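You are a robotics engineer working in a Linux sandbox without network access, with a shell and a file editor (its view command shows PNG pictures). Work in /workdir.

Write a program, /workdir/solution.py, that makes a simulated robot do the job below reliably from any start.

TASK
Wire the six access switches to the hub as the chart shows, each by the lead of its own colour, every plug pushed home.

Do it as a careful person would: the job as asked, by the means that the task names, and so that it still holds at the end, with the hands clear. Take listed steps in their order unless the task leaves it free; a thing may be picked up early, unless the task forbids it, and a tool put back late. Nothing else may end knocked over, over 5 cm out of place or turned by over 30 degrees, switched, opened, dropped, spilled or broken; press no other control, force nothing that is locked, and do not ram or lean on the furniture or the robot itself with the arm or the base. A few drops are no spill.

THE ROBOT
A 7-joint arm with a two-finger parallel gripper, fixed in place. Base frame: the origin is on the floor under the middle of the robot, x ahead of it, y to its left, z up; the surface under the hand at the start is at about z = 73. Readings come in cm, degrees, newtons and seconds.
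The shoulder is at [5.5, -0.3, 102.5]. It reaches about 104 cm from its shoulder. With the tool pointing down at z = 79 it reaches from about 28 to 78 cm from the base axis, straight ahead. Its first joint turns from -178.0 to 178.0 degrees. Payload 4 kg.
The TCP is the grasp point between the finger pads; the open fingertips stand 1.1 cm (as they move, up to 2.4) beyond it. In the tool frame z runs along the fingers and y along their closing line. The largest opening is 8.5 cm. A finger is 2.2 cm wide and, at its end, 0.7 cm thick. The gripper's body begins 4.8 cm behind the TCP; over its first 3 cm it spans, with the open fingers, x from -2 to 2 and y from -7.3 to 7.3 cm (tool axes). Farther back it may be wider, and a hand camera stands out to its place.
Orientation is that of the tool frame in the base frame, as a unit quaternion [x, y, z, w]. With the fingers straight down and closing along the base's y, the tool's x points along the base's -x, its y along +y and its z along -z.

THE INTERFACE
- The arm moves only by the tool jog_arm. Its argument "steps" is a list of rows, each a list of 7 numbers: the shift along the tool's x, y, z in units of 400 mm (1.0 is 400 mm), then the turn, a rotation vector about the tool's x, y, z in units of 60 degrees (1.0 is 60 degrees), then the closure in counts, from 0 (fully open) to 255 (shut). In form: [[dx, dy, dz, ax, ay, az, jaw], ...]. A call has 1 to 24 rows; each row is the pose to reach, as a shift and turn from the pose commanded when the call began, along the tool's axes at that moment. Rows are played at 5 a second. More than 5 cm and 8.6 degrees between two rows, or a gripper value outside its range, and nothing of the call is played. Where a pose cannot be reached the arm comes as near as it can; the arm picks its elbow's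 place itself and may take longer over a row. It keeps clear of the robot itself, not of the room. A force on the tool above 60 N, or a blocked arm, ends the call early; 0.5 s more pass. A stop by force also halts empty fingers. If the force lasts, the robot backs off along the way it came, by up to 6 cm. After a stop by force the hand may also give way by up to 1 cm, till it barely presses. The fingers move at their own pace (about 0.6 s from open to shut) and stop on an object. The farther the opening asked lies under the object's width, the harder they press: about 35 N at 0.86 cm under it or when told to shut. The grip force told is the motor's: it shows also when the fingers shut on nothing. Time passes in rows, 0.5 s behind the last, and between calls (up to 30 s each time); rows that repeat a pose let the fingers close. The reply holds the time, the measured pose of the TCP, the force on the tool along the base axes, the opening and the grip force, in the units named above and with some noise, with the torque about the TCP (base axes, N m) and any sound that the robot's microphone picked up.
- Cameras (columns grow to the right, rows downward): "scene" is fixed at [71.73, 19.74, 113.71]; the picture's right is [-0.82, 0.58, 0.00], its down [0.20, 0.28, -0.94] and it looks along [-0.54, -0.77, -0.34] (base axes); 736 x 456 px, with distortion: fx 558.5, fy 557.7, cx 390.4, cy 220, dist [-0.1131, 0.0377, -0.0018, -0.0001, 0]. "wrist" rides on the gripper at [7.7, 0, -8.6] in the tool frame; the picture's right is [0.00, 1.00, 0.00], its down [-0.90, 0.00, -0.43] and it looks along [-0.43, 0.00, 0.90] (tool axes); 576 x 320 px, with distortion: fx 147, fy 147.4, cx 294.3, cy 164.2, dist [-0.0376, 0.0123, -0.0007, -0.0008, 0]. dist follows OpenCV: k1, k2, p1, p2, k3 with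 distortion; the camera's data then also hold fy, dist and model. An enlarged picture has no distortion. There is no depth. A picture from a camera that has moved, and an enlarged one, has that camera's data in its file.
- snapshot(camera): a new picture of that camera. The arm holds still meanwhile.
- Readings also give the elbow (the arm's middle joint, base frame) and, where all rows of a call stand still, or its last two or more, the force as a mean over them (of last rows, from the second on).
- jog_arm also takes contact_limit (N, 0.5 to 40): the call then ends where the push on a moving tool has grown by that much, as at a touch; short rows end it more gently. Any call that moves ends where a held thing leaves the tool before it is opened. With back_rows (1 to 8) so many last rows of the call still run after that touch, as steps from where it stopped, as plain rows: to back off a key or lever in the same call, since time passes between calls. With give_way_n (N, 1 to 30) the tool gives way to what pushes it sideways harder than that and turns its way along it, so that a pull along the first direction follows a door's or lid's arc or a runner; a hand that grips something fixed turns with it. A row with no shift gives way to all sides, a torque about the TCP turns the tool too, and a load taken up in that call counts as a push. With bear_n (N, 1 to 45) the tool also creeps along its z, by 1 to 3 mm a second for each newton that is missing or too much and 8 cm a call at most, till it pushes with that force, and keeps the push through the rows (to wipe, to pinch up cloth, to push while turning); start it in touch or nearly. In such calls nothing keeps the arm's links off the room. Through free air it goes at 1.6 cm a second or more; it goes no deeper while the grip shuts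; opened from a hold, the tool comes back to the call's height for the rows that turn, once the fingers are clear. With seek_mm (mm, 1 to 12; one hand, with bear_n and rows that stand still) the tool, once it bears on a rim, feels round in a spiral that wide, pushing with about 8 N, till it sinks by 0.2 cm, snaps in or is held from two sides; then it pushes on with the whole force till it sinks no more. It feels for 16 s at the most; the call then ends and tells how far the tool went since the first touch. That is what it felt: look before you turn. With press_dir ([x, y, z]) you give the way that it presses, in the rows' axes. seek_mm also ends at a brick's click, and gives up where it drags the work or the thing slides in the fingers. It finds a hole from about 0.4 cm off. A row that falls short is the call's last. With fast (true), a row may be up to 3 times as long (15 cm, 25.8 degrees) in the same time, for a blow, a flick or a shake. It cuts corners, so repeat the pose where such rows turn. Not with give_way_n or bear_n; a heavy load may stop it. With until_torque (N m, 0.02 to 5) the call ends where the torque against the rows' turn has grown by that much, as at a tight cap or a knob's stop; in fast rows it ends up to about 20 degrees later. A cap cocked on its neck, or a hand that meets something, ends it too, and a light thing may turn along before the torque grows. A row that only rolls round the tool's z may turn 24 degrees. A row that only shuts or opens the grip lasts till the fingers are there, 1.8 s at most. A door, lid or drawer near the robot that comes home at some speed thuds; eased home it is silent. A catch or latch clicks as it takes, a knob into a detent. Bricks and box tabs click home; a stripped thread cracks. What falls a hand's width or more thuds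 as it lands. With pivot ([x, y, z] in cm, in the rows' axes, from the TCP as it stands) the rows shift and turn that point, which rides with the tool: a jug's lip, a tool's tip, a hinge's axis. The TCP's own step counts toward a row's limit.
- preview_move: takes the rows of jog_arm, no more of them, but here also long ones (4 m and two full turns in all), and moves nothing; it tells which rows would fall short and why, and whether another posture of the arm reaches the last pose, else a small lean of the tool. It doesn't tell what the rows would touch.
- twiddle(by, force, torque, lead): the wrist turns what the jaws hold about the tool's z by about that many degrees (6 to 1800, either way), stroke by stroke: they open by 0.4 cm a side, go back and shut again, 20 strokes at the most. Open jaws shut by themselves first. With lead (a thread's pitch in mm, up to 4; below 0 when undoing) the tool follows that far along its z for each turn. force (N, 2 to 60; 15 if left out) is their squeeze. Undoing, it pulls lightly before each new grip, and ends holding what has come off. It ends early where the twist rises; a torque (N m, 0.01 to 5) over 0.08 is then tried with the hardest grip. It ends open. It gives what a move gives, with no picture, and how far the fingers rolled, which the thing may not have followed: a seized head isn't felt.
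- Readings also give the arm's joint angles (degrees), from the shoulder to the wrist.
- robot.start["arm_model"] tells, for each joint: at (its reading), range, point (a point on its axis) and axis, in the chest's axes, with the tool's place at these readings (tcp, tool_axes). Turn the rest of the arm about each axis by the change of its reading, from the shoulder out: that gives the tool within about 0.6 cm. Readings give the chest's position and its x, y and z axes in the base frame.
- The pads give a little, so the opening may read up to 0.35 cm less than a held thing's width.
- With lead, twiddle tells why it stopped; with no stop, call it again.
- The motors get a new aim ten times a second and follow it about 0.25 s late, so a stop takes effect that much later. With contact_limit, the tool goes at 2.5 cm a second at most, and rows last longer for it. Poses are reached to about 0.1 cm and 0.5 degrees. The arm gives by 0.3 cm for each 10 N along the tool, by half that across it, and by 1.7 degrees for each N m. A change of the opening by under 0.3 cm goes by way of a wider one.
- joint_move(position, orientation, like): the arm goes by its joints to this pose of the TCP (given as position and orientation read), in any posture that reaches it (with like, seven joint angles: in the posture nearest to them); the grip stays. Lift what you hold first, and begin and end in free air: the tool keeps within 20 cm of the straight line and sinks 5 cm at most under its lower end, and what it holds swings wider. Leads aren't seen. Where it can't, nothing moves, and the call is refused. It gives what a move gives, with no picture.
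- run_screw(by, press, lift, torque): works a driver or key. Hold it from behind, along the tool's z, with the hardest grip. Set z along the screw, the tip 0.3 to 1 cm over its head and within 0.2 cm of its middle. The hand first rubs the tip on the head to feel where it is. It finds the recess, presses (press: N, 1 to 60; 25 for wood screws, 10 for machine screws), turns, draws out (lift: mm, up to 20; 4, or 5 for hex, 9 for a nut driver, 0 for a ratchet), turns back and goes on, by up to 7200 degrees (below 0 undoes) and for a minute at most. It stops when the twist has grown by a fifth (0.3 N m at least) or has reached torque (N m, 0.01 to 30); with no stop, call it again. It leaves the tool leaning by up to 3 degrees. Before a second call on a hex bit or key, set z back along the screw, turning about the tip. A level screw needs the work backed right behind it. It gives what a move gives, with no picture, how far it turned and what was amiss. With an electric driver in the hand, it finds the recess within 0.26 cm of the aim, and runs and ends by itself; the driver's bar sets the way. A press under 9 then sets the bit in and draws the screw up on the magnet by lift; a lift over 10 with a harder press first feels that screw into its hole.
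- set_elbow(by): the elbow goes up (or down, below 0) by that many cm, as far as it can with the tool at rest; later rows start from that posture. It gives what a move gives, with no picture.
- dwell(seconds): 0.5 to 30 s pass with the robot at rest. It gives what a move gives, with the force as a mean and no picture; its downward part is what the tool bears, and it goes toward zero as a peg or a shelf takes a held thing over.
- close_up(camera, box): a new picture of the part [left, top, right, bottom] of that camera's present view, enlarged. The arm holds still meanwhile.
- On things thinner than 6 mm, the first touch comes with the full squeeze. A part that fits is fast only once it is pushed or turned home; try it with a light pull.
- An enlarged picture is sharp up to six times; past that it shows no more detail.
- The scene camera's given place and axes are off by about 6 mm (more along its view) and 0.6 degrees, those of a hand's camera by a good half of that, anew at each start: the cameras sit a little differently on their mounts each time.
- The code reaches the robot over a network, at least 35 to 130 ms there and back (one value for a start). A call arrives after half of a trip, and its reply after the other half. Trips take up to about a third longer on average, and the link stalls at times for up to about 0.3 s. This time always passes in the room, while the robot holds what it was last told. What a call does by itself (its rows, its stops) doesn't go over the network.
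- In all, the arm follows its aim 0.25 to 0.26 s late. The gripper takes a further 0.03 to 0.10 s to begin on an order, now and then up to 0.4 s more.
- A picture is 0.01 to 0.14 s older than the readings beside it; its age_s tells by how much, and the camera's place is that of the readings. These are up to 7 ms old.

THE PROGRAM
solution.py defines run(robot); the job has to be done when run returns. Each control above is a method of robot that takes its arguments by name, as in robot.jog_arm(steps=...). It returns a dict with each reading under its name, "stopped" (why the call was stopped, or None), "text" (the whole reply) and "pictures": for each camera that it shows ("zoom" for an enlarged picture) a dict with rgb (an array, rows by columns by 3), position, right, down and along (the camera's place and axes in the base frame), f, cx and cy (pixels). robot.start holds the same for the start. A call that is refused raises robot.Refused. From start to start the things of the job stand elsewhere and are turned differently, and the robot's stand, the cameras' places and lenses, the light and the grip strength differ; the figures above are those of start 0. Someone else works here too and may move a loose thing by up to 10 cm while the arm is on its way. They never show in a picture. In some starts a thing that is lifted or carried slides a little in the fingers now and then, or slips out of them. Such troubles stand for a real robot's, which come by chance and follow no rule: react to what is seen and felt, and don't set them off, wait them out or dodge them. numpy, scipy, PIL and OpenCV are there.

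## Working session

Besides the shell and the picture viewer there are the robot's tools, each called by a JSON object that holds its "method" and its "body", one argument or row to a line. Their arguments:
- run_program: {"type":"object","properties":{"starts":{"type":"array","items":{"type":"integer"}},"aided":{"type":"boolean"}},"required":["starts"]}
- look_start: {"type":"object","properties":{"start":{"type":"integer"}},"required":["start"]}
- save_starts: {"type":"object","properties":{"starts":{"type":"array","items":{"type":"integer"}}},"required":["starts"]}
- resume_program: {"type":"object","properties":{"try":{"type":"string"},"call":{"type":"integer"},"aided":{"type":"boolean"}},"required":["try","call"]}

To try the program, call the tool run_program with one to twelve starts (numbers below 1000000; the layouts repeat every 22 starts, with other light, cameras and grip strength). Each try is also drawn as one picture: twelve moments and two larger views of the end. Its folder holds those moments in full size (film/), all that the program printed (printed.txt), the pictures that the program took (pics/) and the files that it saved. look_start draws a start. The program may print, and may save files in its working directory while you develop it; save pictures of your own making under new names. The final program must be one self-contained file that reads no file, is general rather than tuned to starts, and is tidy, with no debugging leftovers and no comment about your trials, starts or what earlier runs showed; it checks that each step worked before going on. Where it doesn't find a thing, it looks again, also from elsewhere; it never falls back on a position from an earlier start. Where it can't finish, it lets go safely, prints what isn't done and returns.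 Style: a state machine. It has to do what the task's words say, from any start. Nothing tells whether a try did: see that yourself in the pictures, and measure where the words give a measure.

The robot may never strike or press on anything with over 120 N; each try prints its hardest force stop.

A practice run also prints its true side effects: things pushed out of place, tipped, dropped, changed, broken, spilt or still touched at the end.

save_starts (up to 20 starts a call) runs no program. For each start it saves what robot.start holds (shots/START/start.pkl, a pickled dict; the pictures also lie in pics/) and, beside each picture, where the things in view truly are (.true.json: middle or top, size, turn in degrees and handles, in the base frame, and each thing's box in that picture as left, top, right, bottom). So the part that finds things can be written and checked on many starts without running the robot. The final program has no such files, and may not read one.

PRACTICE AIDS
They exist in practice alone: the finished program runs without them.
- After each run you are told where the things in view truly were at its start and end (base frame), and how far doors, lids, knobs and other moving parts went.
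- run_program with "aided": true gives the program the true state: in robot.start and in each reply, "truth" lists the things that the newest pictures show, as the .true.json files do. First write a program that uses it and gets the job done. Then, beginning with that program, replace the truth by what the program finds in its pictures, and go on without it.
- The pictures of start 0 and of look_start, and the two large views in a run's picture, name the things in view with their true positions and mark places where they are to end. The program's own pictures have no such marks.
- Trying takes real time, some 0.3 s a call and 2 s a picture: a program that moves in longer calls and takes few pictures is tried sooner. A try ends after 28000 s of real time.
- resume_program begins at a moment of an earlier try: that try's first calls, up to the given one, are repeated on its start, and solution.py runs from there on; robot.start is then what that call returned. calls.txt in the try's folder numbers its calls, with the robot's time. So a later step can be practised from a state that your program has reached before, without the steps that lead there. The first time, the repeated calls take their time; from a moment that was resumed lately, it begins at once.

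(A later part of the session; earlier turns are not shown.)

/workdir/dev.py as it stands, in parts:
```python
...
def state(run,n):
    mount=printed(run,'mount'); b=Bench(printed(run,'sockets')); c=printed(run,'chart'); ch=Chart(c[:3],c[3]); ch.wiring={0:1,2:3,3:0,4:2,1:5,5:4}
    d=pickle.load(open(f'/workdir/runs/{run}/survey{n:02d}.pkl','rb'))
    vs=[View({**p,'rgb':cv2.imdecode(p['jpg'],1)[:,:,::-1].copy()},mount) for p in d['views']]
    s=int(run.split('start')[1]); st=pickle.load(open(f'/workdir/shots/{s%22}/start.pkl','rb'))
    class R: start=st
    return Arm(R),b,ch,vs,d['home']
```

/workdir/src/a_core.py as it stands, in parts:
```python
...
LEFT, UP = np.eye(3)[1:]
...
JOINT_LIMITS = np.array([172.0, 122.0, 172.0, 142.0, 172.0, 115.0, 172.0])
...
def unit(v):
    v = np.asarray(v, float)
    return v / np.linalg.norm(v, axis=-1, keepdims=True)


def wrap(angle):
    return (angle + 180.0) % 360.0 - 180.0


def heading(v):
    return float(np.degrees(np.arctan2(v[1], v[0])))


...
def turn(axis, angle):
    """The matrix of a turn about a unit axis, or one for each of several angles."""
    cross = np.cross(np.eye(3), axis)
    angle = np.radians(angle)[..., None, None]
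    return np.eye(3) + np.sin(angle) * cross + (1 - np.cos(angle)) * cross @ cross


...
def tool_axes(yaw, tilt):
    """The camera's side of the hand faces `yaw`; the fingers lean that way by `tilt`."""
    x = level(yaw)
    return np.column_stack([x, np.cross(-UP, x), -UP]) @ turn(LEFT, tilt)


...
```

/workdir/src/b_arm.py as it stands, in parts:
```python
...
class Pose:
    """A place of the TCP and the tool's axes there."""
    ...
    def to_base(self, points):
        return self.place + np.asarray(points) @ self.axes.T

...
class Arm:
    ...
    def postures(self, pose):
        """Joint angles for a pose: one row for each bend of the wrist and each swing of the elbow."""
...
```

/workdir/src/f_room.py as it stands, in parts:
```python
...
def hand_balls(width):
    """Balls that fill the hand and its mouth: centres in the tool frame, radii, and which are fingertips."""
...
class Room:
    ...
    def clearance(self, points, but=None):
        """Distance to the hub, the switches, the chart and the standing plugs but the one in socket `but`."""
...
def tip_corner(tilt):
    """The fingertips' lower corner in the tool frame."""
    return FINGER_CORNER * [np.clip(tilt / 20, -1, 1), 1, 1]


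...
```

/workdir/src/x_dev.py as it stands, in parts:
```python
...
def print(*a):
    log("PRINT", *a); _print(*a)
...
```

View /workdir/v/a.png

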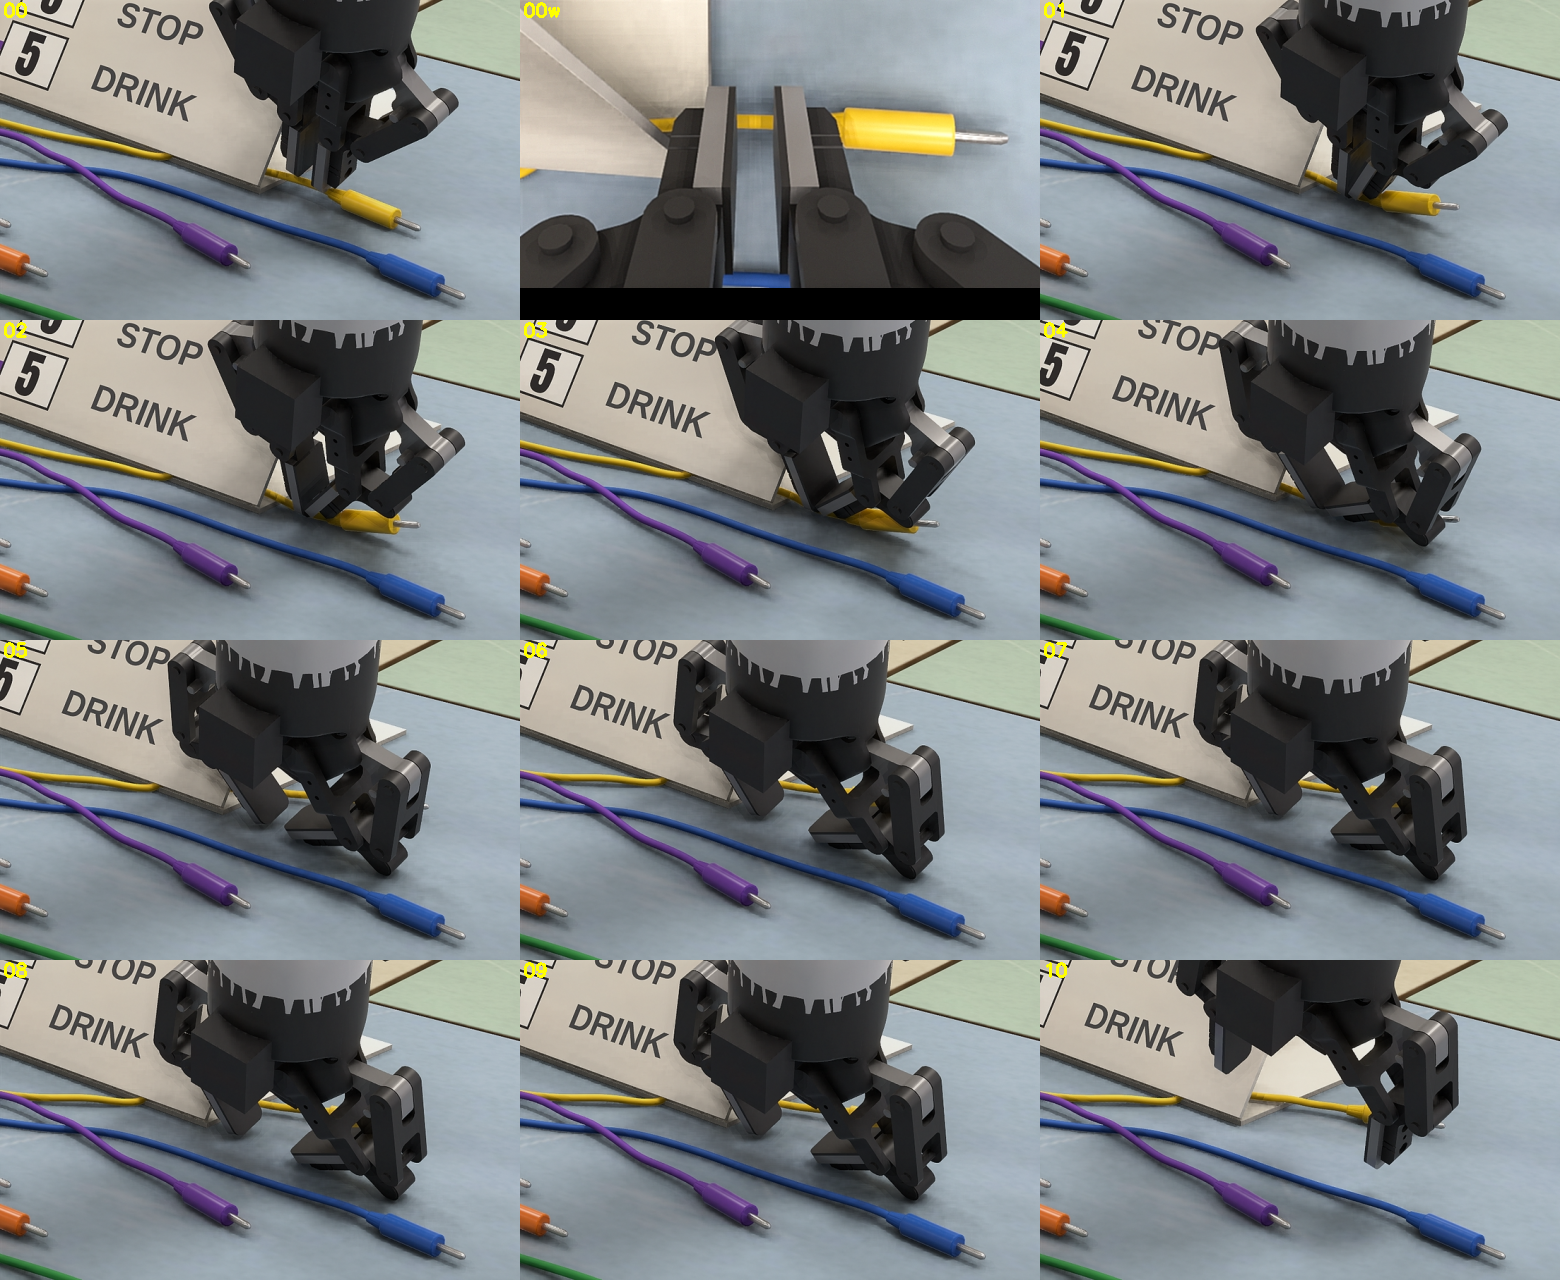

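```bash
cd /workdir && cat > t36.py <<'E'
from dev import *
ELBOW_SWINGS=np.arange(-90.,91,10)
for run,n in (('023_start128',13),('023_start24',15)):
    arm,b,ch,vs,home=state(run,n)
    cen,rad,tips=hand_balls(1.1); up=cen[:,2]<-1.5
    tip=ch.foot+23*ch.across-1.2*ch.forward; tip[2]=b.table_z+1.0
    print(run,'bearing',wrap(heading(tip-arm.shoulder)-heading(-ch.forward)),np.linalg.norm((tip-arm.shoulder)[:2]))
    for t in (20,28,35,42,48):
        row=[]
        for s in (-30,-20,-10,0,10,20,30):
            lean=t*ch.across+s*(-ch.forward); base=turn(unit(lean),np.linalg.norm(lean))@tool_axes(heading(ch.across),0)
            best=(0,0,0); clr=9
            for phi in range(180,400,5):
                axes=base@turn(UP,-phi); pose=Pose(tip-axes@tip_corner(0),axes)
                q=arm.postures(pose)[:len(ELBOW_SWINGS)]
                pts=pose.to_base(cen[up]); c=min((ch.clearance(pts)-rad[up]).min(),(pts[:,2]-rad[up]).min()-b.table_z); clr=min(clr,c)
                ok=(q[:,6]>60)&(q[:,6]<168)&(q[:,3]>25)&(np.abs(q[:,:6])<JOINT_LIMITS[:6]).all(1)&(np.abs(ELBOW_SWINGS)<=60)
                if ok.any(): best=(phi,ELBOW_SWINGS[ok][np.abs(ELBOW_SWINGS[ok]).argmin()],clr)
            row.append('%3d/%3d/%4.1f'%best)
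        print(t,*row)
E
python3 t36.py
```

```text
023_start128 bearing -32.635475819388944 73.06360513651367
20 365/ 60/-0.6 360/ 50/-0.3 360/ 50/-0.0 365/ 60/ 0.3 370/ 60/ 0.7 375/ 40/ 1.3   0/  0/ 0.0
28 395/-50/ 0.0 340/ 40/ 0.4 345/ 40/ 0.7 350/ 40/ 1.0 355/ 40/ 1.4 360/ 40/ 1.9   0/  0/ 0.0
35 395/-50/ 0.5 395/-30/ 1.0 330/ 40/ 1.2 335/ 40/ 1.5 345/ 40/ 1.8 350/ 40/ 2.1 360/ 40/ 1.5
42 395/-50/ 0.2 395/-30/ 1.4 395/-10/ 1.6 395/-30/ 1.9 335/ 40/ 1.8 345/ 40/ 1.5 355/ 40/ 0.2
48 395/-50/-1.0 395/-20/ 0.2 395/  0/ 0.9 395/  0/ 1.2 395/-40/ 0.9 335/ 40/ 0.2 345/ 40/-1.0
023_start24 bearing -29.13711207558663 80.69208280506373
20 395/ 60/-0.6 390/ 60/-0.3 385/ 60/-0.0 385/ 40/ 0.2   0/  0/ 0.0   0/  0/ 0.0   0/  0/ 0.0
28 370/ 60/ 0.0 365/ 60/ 0.4 365/ 40/ 0.7 370/ 50/ 1.0 375/ 40/ 1.4   0/  0/ 0.0   0/  0/ 0.0
35 395/-50/ 0.5 345/ 40/ 1.0 350/ 40/ 1.2 355/ 40/ 1.5 360/ 40/ 1.8   0/  0/ 0.0   0/  0/ 0.0
42 395/-50/ 0.2 395/-30/ 1.3 335/ 40/ 1.6 345/ 40/ 1.8 350/ 40/ 1.8 360/ 40/ 1.5   0/  0/ 0.0
48 395/-50/-1.0 395/-30/ 0.2 395/-10/ 0.9 335/ 40/ 1.2 340/ 40/ 0.9 350/ 40/ 0.2   0/  0/ 0.0
```

```bash
cd /workdir && ls && wc -l src/*.py && cat build.sh && cat e5.py e6.py t36.py
```

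```text
at.py
base.py
build.sh
cal0.pkl
cam.py
camstats.npy
dev.py
e.py
e1.py
e2.py
e3.py
e4.py
e5.py
e6.py
ed.py
holds.pkl
kin.py
lab.py
lc.sh
lg.sh
loose.npy
mkholds.py
mkres.py
mont.py
old
pics
pm.py
res.py
runs
shots
solution.py
src
start0
sv.py
t1.py
t10.py
t11.py
t12.py
t13.py
t14.py
t15.py
t16.py
t17.py
t18.py
t19.py
t2.py
t20.py
t21.py
t22.py
t23.py
t24.py
t25.py
t26.py
t27.py
t28.py
t29.py
t3.py
t30.py
t31.py
t32.py
t33.py
t34.py
t35.py
t36.py
t4.py
t5.py
t6.py
t7.py
t8.py
t9.py
tight.npy
v
   212 src/a_core.py
   232 src/b_arm.py
   169 src/c_row.py
    92 src/d_chart.py
   327 src/e_leads.py
   319 src/f_room.py
   663 src/g_job.py
    25 src/x_dev.py
  2039 total
#!/bin/bash
# dev build: all parts plus the logging helpers
cd /workdir; python3 - "$@" <<'PY'
import glob,sys
parts=[open(f).read().rstrip('\n')+'\n' for f in sorted(glob.glob('src/[a-x]_*.py'))]
parts+=[open(f).read() for f in sys.argv[1:]]
open('solution.py','w').write('\n\n'.join(parts))
PY
python3 -m pyflakes solution.py 2>/dev/null || python3 -c "import ast;ast.parse(open('solution.py').read())"
def run(robot):
    job = resumed(robot); arm, ch = job.arm, job.chart; arm.jaw = 255
    tz = job.bench.table_z
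    base = turn(ch.across, 28) @ tool_axes(heading(ch.across), 0)
    log("z", base[:, 2] @ ch.forward)
    tip0 = arm.pose.to_base(tip_corner(0))
    a0, f0 = (tip0 - ch.foot) @ ch.across, (tip0 - ch.foot) @ ch.forward
    log(a0, f0)
    for k, angle in enumerate(range(0, 221, 20)):
        a = max(a0 - max(angle - 30, 0) * 0.03, 23.0)
        t = ch.foot + a * ch.across + min(f0 + angle * 0.008, -1.2) * ch.forward; t[2] = tz + (1.0 if angle else 0.8)
        axes = base @ turn(UP, -angle)
        pose = Pose(t - axes @ tip_corner(0), axes)
        ok = arm.go(pose, step=0.5)
        arm.call(arm.robot.dwell, seconds=0.6)
        log("wind", angle, ok, round(arm.strain(pose), 2), arm.force, np.array(arm.reply["torque"]) @ arm.pose.axes, arm.width, arm.joints.round())
        peek(job, f"{k:02d}")
def run(robot):
    job = resumed(robot); arm, ch = job.arm, job.chart; arm.jaw = 255
    tz = job.bench.table_z
    arm.grip(2.3); arm.go(arm.pose.shifted(5 * UP), step=1); arm.grip(0.9)
    def pose_for(a, f, h, w, roll, tilt=24):
        axes = turn(-ch.forward, roll) @ tool_axes(heading(-ch.forward), tilt)
        t = ch.foot + a * ch.across + f * ch.forward; t[2] = tz + h
        side = np.sign(axes[:, 1] @ ch.across)
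        return Pose(t - axes @ np.array([-0.65, side * (w / 2 + 0.35), 2.4]), axes)
    p = pose_for(23.7, -1.9, 0.9, 0.9, 14)
    log("roll check", p.axes[:, 2] @ ch.across, p.axes[2, 1] * np.sign(p.axes[:, 1] @ ch.across), arm.strain(p))
    arm.go(p.shifted(5 * UP + 2 * ch.across), p.shifted(1.2 * UP), step=1)
    v = arm.close_up(box_around([p.to_base(FINGER_CORNER)], 4)); cv2.imwrite("p_00w.png", v.rgb[:, :, ::-1])
    job.steer(p, FINGER_CORNER, 0.08)
    peek(job, "00")
    arm.press(20, 10)
    def where():
        side = np.sign(arm.pose.axes[:, 1] @ ch.across)
        t = arm.pose.to_base([-0.65, side * (arm.width / 2 + 0.35), 2.4]) - ch.foot
        return np.round([t @ ch.across, t @ ch.forward, t[2] + ch.foot[2] - tz], 2)
    log("pressed", where(), arm.force, arm.width)
    peek(job, "01")
    y = arm.pose.axes[:, 1] * np.sign(arm.pose.axes[:, 1] @ ch.across)
    for k in range(2, 10):
        w0 = arm.width; w1 = min(w0 + 1.0, 8.5)
        rows = []
        for s in np.arange(1, 7) / 6:
            w = w0 + s * (w1 - w0); pose = arm.pose.shifted(-y * (w - w0) / 2); arm.jaw = arm.counts(w)
            rows.append([*(arm.pose.to_tool(pose.place) / 40).tolist(), 0, 0, 0, arm.jaw])
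        ok = arm.call(robot.jog_arm, steps=rows, bear_n=20, press_dir=(-arm.pose.axes[2]).tolist())
        log("spread", k, ok, where(), round(arm.force @ ch.across, 1), round(arm.force @ ch.forward, 1), arm.force[2], arm.width, arm.reply["grasp_force"])
        peek(job, f"{k:02d}")
    arm.go(arm.pose.shifted(6 * UP + 1 * ch.across + 3 * ch.forward), step=1)
    peek(job, "10")
from dev import *
ELBOW_SWINGS=np.arange(-90.,91,10)
for run,n in (('023_start128',13),('023_start24',15)):
    arm,b,ch,vs,home=state(run,n)
    cen,rad,tips=hand_balls(1.1); up=cen[:,2]<-1.5
    tip=ch.foot+23*ch.across-1.2*ch.forward; tip[2]=b.table_z+1.0
    print(run,'bearing',wrap(heading(tip-arm.shoulder)-heading(-ch.forward)),np.linalg.norm((tip-arm.shoulder)[:2]))
    for t in (20,28,35,42,48):
        row=[]
        for s in (-30,-20,-10,0,10,20,30):
            lean=t*ch.across+s*(-ch.forward); base=turn(unit(lean),np.linalg.norm(lean))@tool_axes(heading(ch.across),0)
            best=(0,0,0); clr=9
            for phi in range(180,400,5):
                axes=base@turn(UP,-phi); pose=Pose(tip-axes@tip_corner(0),axes)
                q=arm.postures(pose)[:len(ELBOW_SWINGS)]
                pts=pose.to_base(cen[up]); c=min((ch.clearance(pts)-rad[up]).min(),(pts[:,2]-rad[up]).min()-b.table_z); clr=min(clr,c)
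                ok=(q[:,6]>60)&(q[:,6]<168)&(q[:,3]>25)&(np.abs(q[:,:6])<JOINT_LIMITS[:6]).all(1)&(np.abs(ELBOW_SWINGS)<=60)
                if ok.any(): best=(phi,ELBOW_SWINGS[ok][np.abs(ELBOW_SWINGS[ok]).argmin()],clr)
            row.append('%3d/%3d/%4.1f'%best)
        print(t,*row)
```

```bash
cd /workdir && cat src/a_core.py src/b_arm.py
```

```text
"""Wires six access switches to their hub as the chart shows.

A state machine: find the row of switches, measure the sockets (which also calibrates the hand
camera), read the chart, then, plug by plug: survey the leads, pick a plug up with the hand leaning,
stand it upright over its socket, push it home and check it.  Units are cm, degrees and newtons.
"""
from collections import Counter
from dataclasses import dataclass
from enum import Enum, auto
from itertools import product

import cv2
import numpy as np
from scipy.ndimage import binary_fill_holes, map_coordinates
from scipy.optimize import least_squares, linear_sum_assignment
from scipy.sparse.csgraph import dijkstra
from scipy.spatial import cKDTree
from scipy.spatial.transform import Rotation

LEFT, UP = np.eye(3)[1:]
COLOURS = ("red", "orange", "yellow", "green", "blue", "purple")
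HUES = ((-22, 13), (13, 38), (38, 78), (95, 172), (207, 243), (250, 312))

# Sizes of the things.
TABLE_Z = 73.0
HUB_HEIGHT, HUB_PITCH, HUB_DISC = 2.6, 3.4, 0.76
CAP_HEIGHT, CAP_RADIUS, CAP_TO_SOCKET = 2.3, 3.0, 4.3
BLOCK_HEIGHT, RING_OUTER, RING_INNER = 2.0, 0.85, 0.5
BARREL_RADIUS, BARREL_LENGTH, RELIEF_LENGTH, PIN_LENGTH = 0.55, 2.8, 0.9, 1.4
CABLE_RADIUS, CABLE_LENGTH = 0.2, 42.0
HUB_BOX = ((-10.7, -4.1, 0.0), (10.7, 3.3, HUB_HEIGHT))
HUB_FEET = ((7.0, -6.3, 0.0), (9.5, 5.5, 0.5))
BLOCK_BOX = ((-1.4, -3.0, -BLOCK_HEIGHT), (1.4, 1.4, 0.0))
CHART_WIDTH, CHART_HEIGHT, CHART_LEAN, CHART_FOOT = 43.0, 29.7, 30.0, 0.9
CHART_TOP_ROW, CHART_PITCH, CHART_DISC_X, CHART_LINE_END_X, CHART_BOX_X = 22.0, 3.865, -17.1, 2.45, 4.55

# Sizes of the robot.
UPPER_ARM, FOREARM, HAND_LENGTH = 42.1, 31.4, 31.0
JOINT_LIMITS = np.array([172.0, 122.0, 172.0, 142.0, 172.0, 115.0, 172.0])
JOINT_MARGINS = np.array([40.0, 25.0, 60.0, 14.0, 50.0, 20.0, 50.0])
ELBOW_SWINGS = np.arange(-60.0, 61.0, 10.0)
FINGER_CORNER = np.array([-1.1, 0.0, 2.4])
RELEASE_WIDTH = 1.8
SEATED_GAP = 0.13

# The angles at which a plug may lie between the fingers, each with its cost in the plans.
HOLDS = {40: 0.0, 46: 0.4, 33: 0.3, 27: 0.7}

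# The numerals 1 to 6 as the chart prints them, row by row, 2 mm to a mark.
NUMERALS = (
    "........ ...###.. ..####.. ..####.. ...###.. ...###.. ...###.. "
    "...###.. ...###.. ...###.. ...###.. ...###.. ...###.. ........",
    "........ .#####.. .######. .##..##. .##..##. .##.###. ....###. "
    "...###.. ...##... ..###... .###.... .######. .######. ........",
    "........ ..####.. .######. .##..##. .....##. ....###. ...####. "
    "....###. .....##. .##..##. .##..##. .######. .######. ........",
    "........ ...####. ..#####. ..#####. ..#####. ..#####. .##.###. "
    ".##.###. .##.###. #######. ######## ....###. ....###. ........",
    "........ .######. .######. .##..... .#####.. .######. .######. "
    ".....##. .....##. .##..##. .##..##. .######. .######. ........",
    "........ ..####.. .######. .##..##. .##..... .##..... .######. "
    ".######. .##..##. .##..##. .##..##. .######. ..####.. ........",
)


# ---------------------------------------------------------------- geometry

def unit(v):
    v = np.asarray(v, float)
    return v / np.linalg.norm(v, axis=-1, keepdims=True)


def wrap(angle):
    return (angle + 180.0) % 360.0 - 180.0


def heading(v):
    return float(np.degrees(np.arctan2(v[1], v[0])))


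def level(yaw):
    return np.array([np.cos(np.radians(yaw)), np.sin(np.radians(yaw)), 0.0])


def turn(axis, angle):
    """The matrix of a turn about a unit axis, or one for each of several angles."""
    cross = np.cross(np.eye(3), axis)
    angle = np.radians(angle)[..., None, None]
    return np.eye(3) + np.sin(angle) * cross + (1 - np.cos(angle)) * cross @ cross


def angle_between(a, b):
    return float(np.degrees(np.arccos(np.clip(unit(a) @ unit(b), -1, 1))))


def tool_axes(yaw, tilt):
    """The camera's side of the hand faces `yaw`; the fingers lean that way by `tilt`."""
    x = level(yaw)
    return np.column_stack([x, np.cross(-UP, x), -UP]) @ turn(LEFT, tilt)


def disc(radius):
    n = int(radius)
    rows, cols = np.mgrid[-n:n + 1, -n:n + 1]
    return (np.hypot(rows, cols) <= radius).astype(np.uint8)


class Sheet:
    """A rectangle of a plane, sampled as a picture: columns run along `across`, rows along `along`."""

    def __init__(self, origin, across, along, span_across, span_along, step):
        self.across, self.along, self.step = np.asarray(across), np.asarray(along), step
        self.corner = origin + span_across[0] * self.across + span_along[0] * self.along
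        self.shape = (int(round((span_along[1] - span_along[0]) / step)) + 1,
                      int(round((span_across[1] - span_across[0]) / step)) + 1)

    @classmethod
    def around(cls, centre, half, step):
        return cls(np.asarray(centre, float), level(0), level(90), (-half, half), (-half, half), step)

    def point(self, col, row):
        return self.corner + self.step * (np.multiply.outer(col, self.across) + np.multiply.outer(row, self.along))

    def grid(self):
        rows, cols = np.indices(self.shape)
        return self.point(cols, rows)


# ---------------------------------------------------------------- pictures

def colour_labels(rgb):
    """For each pixel the index of its lead colour, or -1."""
    hue, sat, value = cv2.split(cv2.cvtColor(rgb.astype(np.float32) / 255, cv2.COLOR_RGB2HSV))
    hue = (hue + 30) % 360 - 30
    labels = np.full(hue.shape, -1, np.int8)
    for index, (low, high) in enumerate(HUES):
        floor = {"blue": 0.47, "green": 0.36, "purple": 0.36}.get(COLOURS[index], 0.44)
        labels[(hue >= low) & (hue < high) & (sat > floor) & (sat * value > 0.09)] = index
    return labels


def softness(rgb):
    """How much a camera's pictures need sharpening, by the steepness of their edges: 0 for a sharp one."""
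    grey = rgb.astype(np.float32).mean(2)
    slope, span = np.hypot(*np.gradient(grey)), cv2.morphologyEx(grey, cv2.MORPH_GRADIENT, disc(3))
    edges = (slope == cv2.dilate(slope, disc(1))) & (span > 50)
    return float(np.clip((0.54 - np.percentile(slope[edges] / span[edges], 80)) / 0.08, 0, 2)) if edges.any() else 0.0


def sharpened(picture, amount):
    rgb = picture["rgb"]
    return {**picture, "rgb": cv2.addWeighted(rgb, 1 + amount, cv2.GaussianBlur(rgb, (0, 0), 1.0), -amount, 0)}


class View:
    """A picture with its camera.  `mount` corrects the camera's place: a shift and a turn in its own axes."""

    def __init__(self, picture, mount=None):
        self.rgb = picture["rgb"]
        self.told_place = np.array(picture["position"], float)
        self.told_axes = np.array([picture["right"], picture["down"], picture["along"]], float)
        self.focal = np.array([picture["f"], picture.get("fy", picture["f"])], float)
        self.centre = np.array([picture["cx"], picture["cy"]], float)
        self.dist = np.array(picture.get("dist", np.zeros(5)), float)
        self.size = np.array(self.rgb.shape[1::-1])
        self._labels = None
        self.correct(np.zeros(6) if mount is None else mount)

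    def correct(self, mount):
        self.place = self.told_place + mount[:3] @ self.told_axes
        self.axes = Rotation.from_rotvec(mount[3:]).as_matrix() @ self.told_axes

    @property
    def labels(self):
        if self._labels is None:
            self._labels = colour_labels(cv2.GaussianBlur(self.rgb, (0, 0), 0.6))
        return self._labels

    def project(self, points):
        q = (np.asarray(points) - self.place) @ self.axes.T
        xy = np.clip(q[..., :2] / np.maximum(q[..., 2:], 1e-3), -4, 4)
        if self.dist.any():
            k1, k2, p1, p2, k3 = self.dist
            x, y = xy[..., 0], xy[..., 1]
            r2 = x * x + y * y
            gain = 1 + r2 * (k1 + r2 * (k2 + r2 * k3))
            xy = np.stack([x * gain + 2 * p1 * x * y + p2 * (r2 + 2 * x * x),
                           y * gain + p1 * (r2 + 2 * y * y) + 2 * p2 * x * y], -1)
        return xy * self.focal + self.centre

    def sees(self, points, margin=0):
        pixels = self.project(points)
        return ((pixels >= margin) & (pixels <= self.size - 1 - margin)).all(-1)

    def scale(self, point):
        """Pixels for each cm at that point."""
        return self.focal[0] / ((point - self.place) @ self.axes[2])

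    def rays(self, pixels):
        """Directions through pixels of a picture without distortion."""
        return np.column_stack([(pixels - self.centre) / self.focal, np.ones(len(pixels))]) @ self.axes

    def lookup(self, image, points, outside):
        """The values of an image of this view's size at these points."""
        pixels = np.rint(self.project(points)).astype(int)
        inside = ((pixels >= 0) & (pixels < self.size)).all(-1)
        pixels[~inside] = 0
        return np.where(inside, image[pixels[..., 1], pixels[..., 0]], outside)

    def sample(self, points, image=None):
        pixels = self.project(points).astype(np.float32)
        return cv2.remap(self.rgb if image is None else image, pixels[..., 0], pixels[..., 1], cv2.INTER_LINEAR)
# ---------------------------------------------------------------- the arm

@dataclass
class Pose:
    """A place of the TCP and the tool's axes there."""
    place: np.ndarray
    axes: np.ndarray

    @classmethod
    def holding(cls, point, target, yaw, tilt):
        """The pose of this yaw and tilt that has a point of the tool frame at `target`."""
        axes = tool_axes(yaw, tilt)
        return cls(target - axes @ point, axes)

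    @property
    def yaw(self):
        return heading([-self.axes[1, 1], self.axes[0, 1]])

    @property
    def tilt(self):
        return angle_between(self.axes[:, 2], -UP)

    def shifted(self, by):
        return Pose(self.place + by, self.axes)

    def backed(self, by):
        return self.shifted(-by * self.axes[:, 2])

    def turn_to(self, other):
        return Rotation.from_matrix(self.axes.T @ other.axes).as_rotvec(degrees=True)

    def is_near(self, other, distance, angle):
        return np.linalg.norm(other.place - self.place) <= distance and np.linalg.norm(self.turn_to(other)) <= angle

    def path_to(self, other, step):
        """Poses on the straight way to another, at most `step` cm and 8 degrees apart; this one is left out."""
        shift, spin = other.place - self.place, self.turn_to(other)
        count = int(max(np.linalg.norm(shift) / step, np.linalg.norm(spin) / 8)) + 1
        return [Pose(self.place + share * shift, self.axes @ Rotation.from_rotvec(np.radians(share * spin)).as_matrix())
                for share in np.arange(1, count + 1) / count]

    def to_base(self, points):
        return self.place + np.asarray(points) @ self.axes.T

    def to_tool(self, points):
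        return (np.asarray(points) - self.place) @ self.axes


def ball_joint(first, bend, last):
    """The turn made by three joints in a row, as in the shoulder and the wrist."""
    return turn(UP, first) @ turn(LEFT, bend) @ turn(UP, last)


def ball_joint_angles(turns):
    """For each of several turns both sets of angles that make it: bent one way, and bent the other."""
    angles = np.degrees([np.arctan2(turns[:, 1, 2], turns[:, 0, 2]), np.arccos(np.clip(turns[:, 2, 2], -1, 1)),
                         np.arctan2(turns[:, 2, 1], -turns[:, 2, 0])]).T
    return np.array([angles, wrap(angles * [1, -1, 1] + [180, 0, 180])])


def triangle_angle(a, b, opposite):
    return np.degrees(np.arccos(np.clip((a * a + b * b - opposite * opposite) / (2 * a * b), -1, 1)))


class Arm:
    """Moves the hand and takes the hand camera's pictures."""

    def __init__(self, robot):
        self.robot = robot
        self.mount = np.zeros(6)
        self.heard = ""
        self.shoulder = np.array(robot.start["chest position"]) + [robot.start["arm_model"]["point"][0][0], 0, 0]
        self.note(robot.start)
        self.jaw = self.counts(self.width)
        self.wide = View(robot.start["pictures"]["wrist"])
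        self.softness = softness(self.wide.rgb)
        log("softness", self.softness)
        self.lens_place = self.pose.to_tool(self.wide.told_place)
        self.lens_axes = self.wide.told_axes @ self.pose.axes

    def note(self, reply):
        self.pose = Pose(np.array(reply["position"], float), Rotation.from_quat(reply["orientation"]).as_matrix())
        self.joints = np.array(reply["joint angles"], float)
        self.width = reply["grip_width"]
        self.force = np.array(reply.get("mean force", reply["contact_force"]), float)
        self.heard += " ".join(line for line in reply["text"].splitlines() if line.startswith("heard"))
        self.reply = reply  # dev

    def call(self, control, **arguments):
        """Runs one of the robot's moves; False if it was refused or stopped."""
        try:
            reply = control(**arguments)
        except self.robot.Refused as refusal:
            log("REFUSED", refusal)
            return False
        self.note(reply)
        if reply["stopped"] and "contact_limit" not in arguments: log("STOPPED", clock(self), {k: v for k, v in arguments.items() if k != "steps"}, reply["stopped"], self.pose.place, self.force)  # dev
        return not reply["stopped"]

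    # ------------------------------------------------------------ postures

    def hand_at(self, joints):
        upper = ball_joint(joints[0], joints[1], -joints[2])
        fore = upper @ turn(LEFT, joints[3])
        hand = fore @ ball_joint(-joints[4], joints[5], 180 - joints[6])
        return Pose(self.shoulder + UPPER_ARM * upper[:, 2] + FOREARM * fore[:, 2] + HAND_LENGTH * hand[:, 2], hand)

    def postures(self, pose):
        """Joint angles for a pose: one row for each bend of the wrist and each swing of the elbow."""
        span = pose.backed(HAND_LENGTH).place - self.shoulder
        length = np.linalg.norm(span)
        elbow = 180 - triangle_angle(UPPER_ARM, FOREARM, length)
        lift = angle_between(span, UP) - triangle_angle(UPPER_ARM, length, FOREARM)
        upper = turn(span / length, ELBOW_SWINGS) @ ball_joint(heading(span), lift, 0)
        shoulder = ball_joint_angles(upper)[int(lift < 0)] * [1, 1, -1]
        wrists = ball_joint_angles((upper @ turn(LEFT, elbow)).transpose(0, 2, 1) @ pose.axes)
        return np.vstack([np.column_stack([shoulder, np.full(len(wrist), elbow), wrap([0, 0, 180] + wrist * [-1, 1, -1])])
                          for wrist in wrists])

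    def strains(self, poses):
        """For each posture, how near it comes to a limit or to a straight joint: 0 at ease, 1 and more out of reach."""
        joints = np.abs([self.postures(pose) for pose in poses])
        limits = 1 - ((JOINT_LIMITS - joints) / JOINT_MARGINS).min(2)
        return np.max([limits, (60 - joints[..., 3]) / 38, (30 - joints[..., 5]) / 30], (0, 1)).clip(min=0)

    def strain(self, *poses):
        return self.strains(poses).min()

    def within_reach(self, pose):
        """This pose, moved on the level to or from the shoulder as little as it takes to reach it at ease."""
        inward = level(heading(self.shoulder - pose.place))
        poses = [pose.shifted(by * inward) for by in sorted(range(-8, 17, 2), key=abs)]
        return min(poses, key=lambda pose: max(self.strain(pose), 0.85))

    def best_posture(self, *poses):
        """The posture for the first pose that serves them all and is near the present one, and its cost."""
        joints, strains = self.postures(poses[0]), self.strains(poses)
        costs = 2 * strains ** 2 + 10 * (strains >= 1) + np.tile(ELBOW_SWINGS / 90, 2) ** 2 + 0.9 * (joints[:, 5] < 0) \
            + np.linalg.norm(joints - self.joints, axis=1) / 250
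        return joints[costs.argmin()], costs.min()

    # ------------------------------------------------------------ moves

    @staticmethod
    def counts(width):
        return float(np.clip(255 * (1 - width / 8.5), 0, 255))

    def jog(self, poses, **options):
        rows = [[*(self.pose.to_tool(pose.place) / 40).tolist(), *(self.pose.turn_to(pose) / 60).tolist(), self.jaw]
                for pose in poses]
        return self.call(self.robot.jog_arm, steps=rows, **options)

    def go(self, *route, step=4.0, limit=None):
        """Goes in straight lines; True if the hand got to the end.  With `limit` it stops at a push of that many N."""
        path = [pose for a, b in zip((self.pose, *route), route) for pose in a.path_to(b, step)]
        options = {} if limit is None else {"contact_limit": limit}
        return all(self.jog(path[k:k + 20], **options) and self.pose.is_near(path[k:k + 20][-1], 1.2, 4)
                   for k in range(0, len(path), 20))

    def swing(self, pose, joints):
        """Goes by the joints to a pose, in the posture nearest to the given one; True if the hand got there."""
        self.call(self.robot.joint_move, position=pose.place.tolist(),
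                  orientation=Rotation.from_matrix(pose.axes).as_quat().tolist(), like=joints.tolist())
        if np.abs(self.joints - joints).max() > 12: log("POSTURE", self.joints.round(), joints.round())  # dev
        return self.pose.is_near(pose, 1.2, 4)

    def press(self, force, rows):
        """Creeps straight down, for the time of so many rows, till the hand bears on something with this force."""
        self.jog([self.pose] * rows, bear_n=force, press_dir=(-self.pose.axes[2]).tolist())

    def grip(self, width):
        self.jaw = self.counts(width)
        self.jog([self.pose] * 2)

    # ------------------------------------------------------------ pictures

    def aimed_at(self, target, yaw, tilt, distance):
        """The pose from which the camera sees `target` that far off, a little above its axis and the fingers."""
        sight = unit(self.lens_axes[2] - 0.21 * self.lens_axes[1])
        return Pose.holding(self.lens_place + distance * sight, target, yaw, tilt)

    def snapshot(self):
        return View(sharpened(self.robot.snapshot(camera="wrist")["pictures"]["wrist"], self.softness), self.mount)

    def wide_view(self):
        """The hand camera's present field of view, with no new picture."""
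        self.wide.told_place = self.pose.to_base(self.lens_place)
        self.wide.told_axes = self.lens_axes @ self.pose.axes.T
        self.wide.correct(self.mount)
        return self.wide

    def close_up(self, points):
        """An enlarged picture that holds these points."""
        return View(sharpened(zoom_on(self.robot, "wrist", self.wide_view(), points), self.softness), self.mount)

    def mosaic(self, points, zoom=2.4):
        """Enlarged pictures that cover these points, joined into one."""
        wide = self.wide_view()
        pixels = np.clip(wide.project(points), 0, wide.size)
        low, high = pixels.min(0), pixels.max(0)
        counts = np.maximum(np.ceil((high - low) * zoom / wide.size - 0.15), 1).astype(int)
        step = (high - low) / counts
        tiles = [enlarge(self.robot, "wrist", wide.size, low + step * cell - 3, low + step * cell + step + 3)
                 for cell in np.ndindex(*counts)]
        tiles = [sharpened(tile, self.softness) for tile in tiles]
        focal = zoom * wide.focal[0]
        corners = np.array([(np.array([[0, 0], wide.size]) - [t["cx"], t["cy"]]) * focal / t["f"] for t in tiles])
        centre = -corners[:, 0].min(0)
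        width, height = (corners[:, 1].max(0) + centre).astype(int)
        rgb = np.zeros((height, width, 3), np.uint8)
        for tile in sorted(tiles, key=lambda t: t["f"]):
            gain = focal / tile["f"]
            warp = np.array([[gain, 0, centre[0] - gain * tile["cx"]], [0, gain, centre[1] - gain * tile["cy"]]])
            cv2.warpAffine(tile["rgb"], warp, (width, height), rgb, cv2.INTER_LINEAR, cv2.BORDER_TRANSPARENT)
        return View({**tiles[-1], "rgb": rgb, "f": focal, "cx": centre[0], "cy": centre[1]}, self.mount)


def enlarge(robot, camera, size, low, high):
    half = size / 2 * np.clip(np.max((high - low) / size), 1 / 6, 1)
    middle = np.clip((low + high) / 2, half, size - half)
    box = [int(round(edge)) for edge in (*(middle - half), *(middle + half))]
    return robot.close_up(camera=camera, box=box)["pictures"]["zoom"]


def zoom_on(robot, camera, wide, points):
    pixels = np.clip(wide.project(points), 0, wide.size)
    return enlarge(robot, camera, wide.size, pixels.min(0), pixels.max(0))


def box_around(points, margin):
    """Points that span the given ones and a margin on the level."""
    return np.concatenate([np.atleast_2d(points) + margin * level(yaw) for yaw in range(0, 360, 45)])
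```

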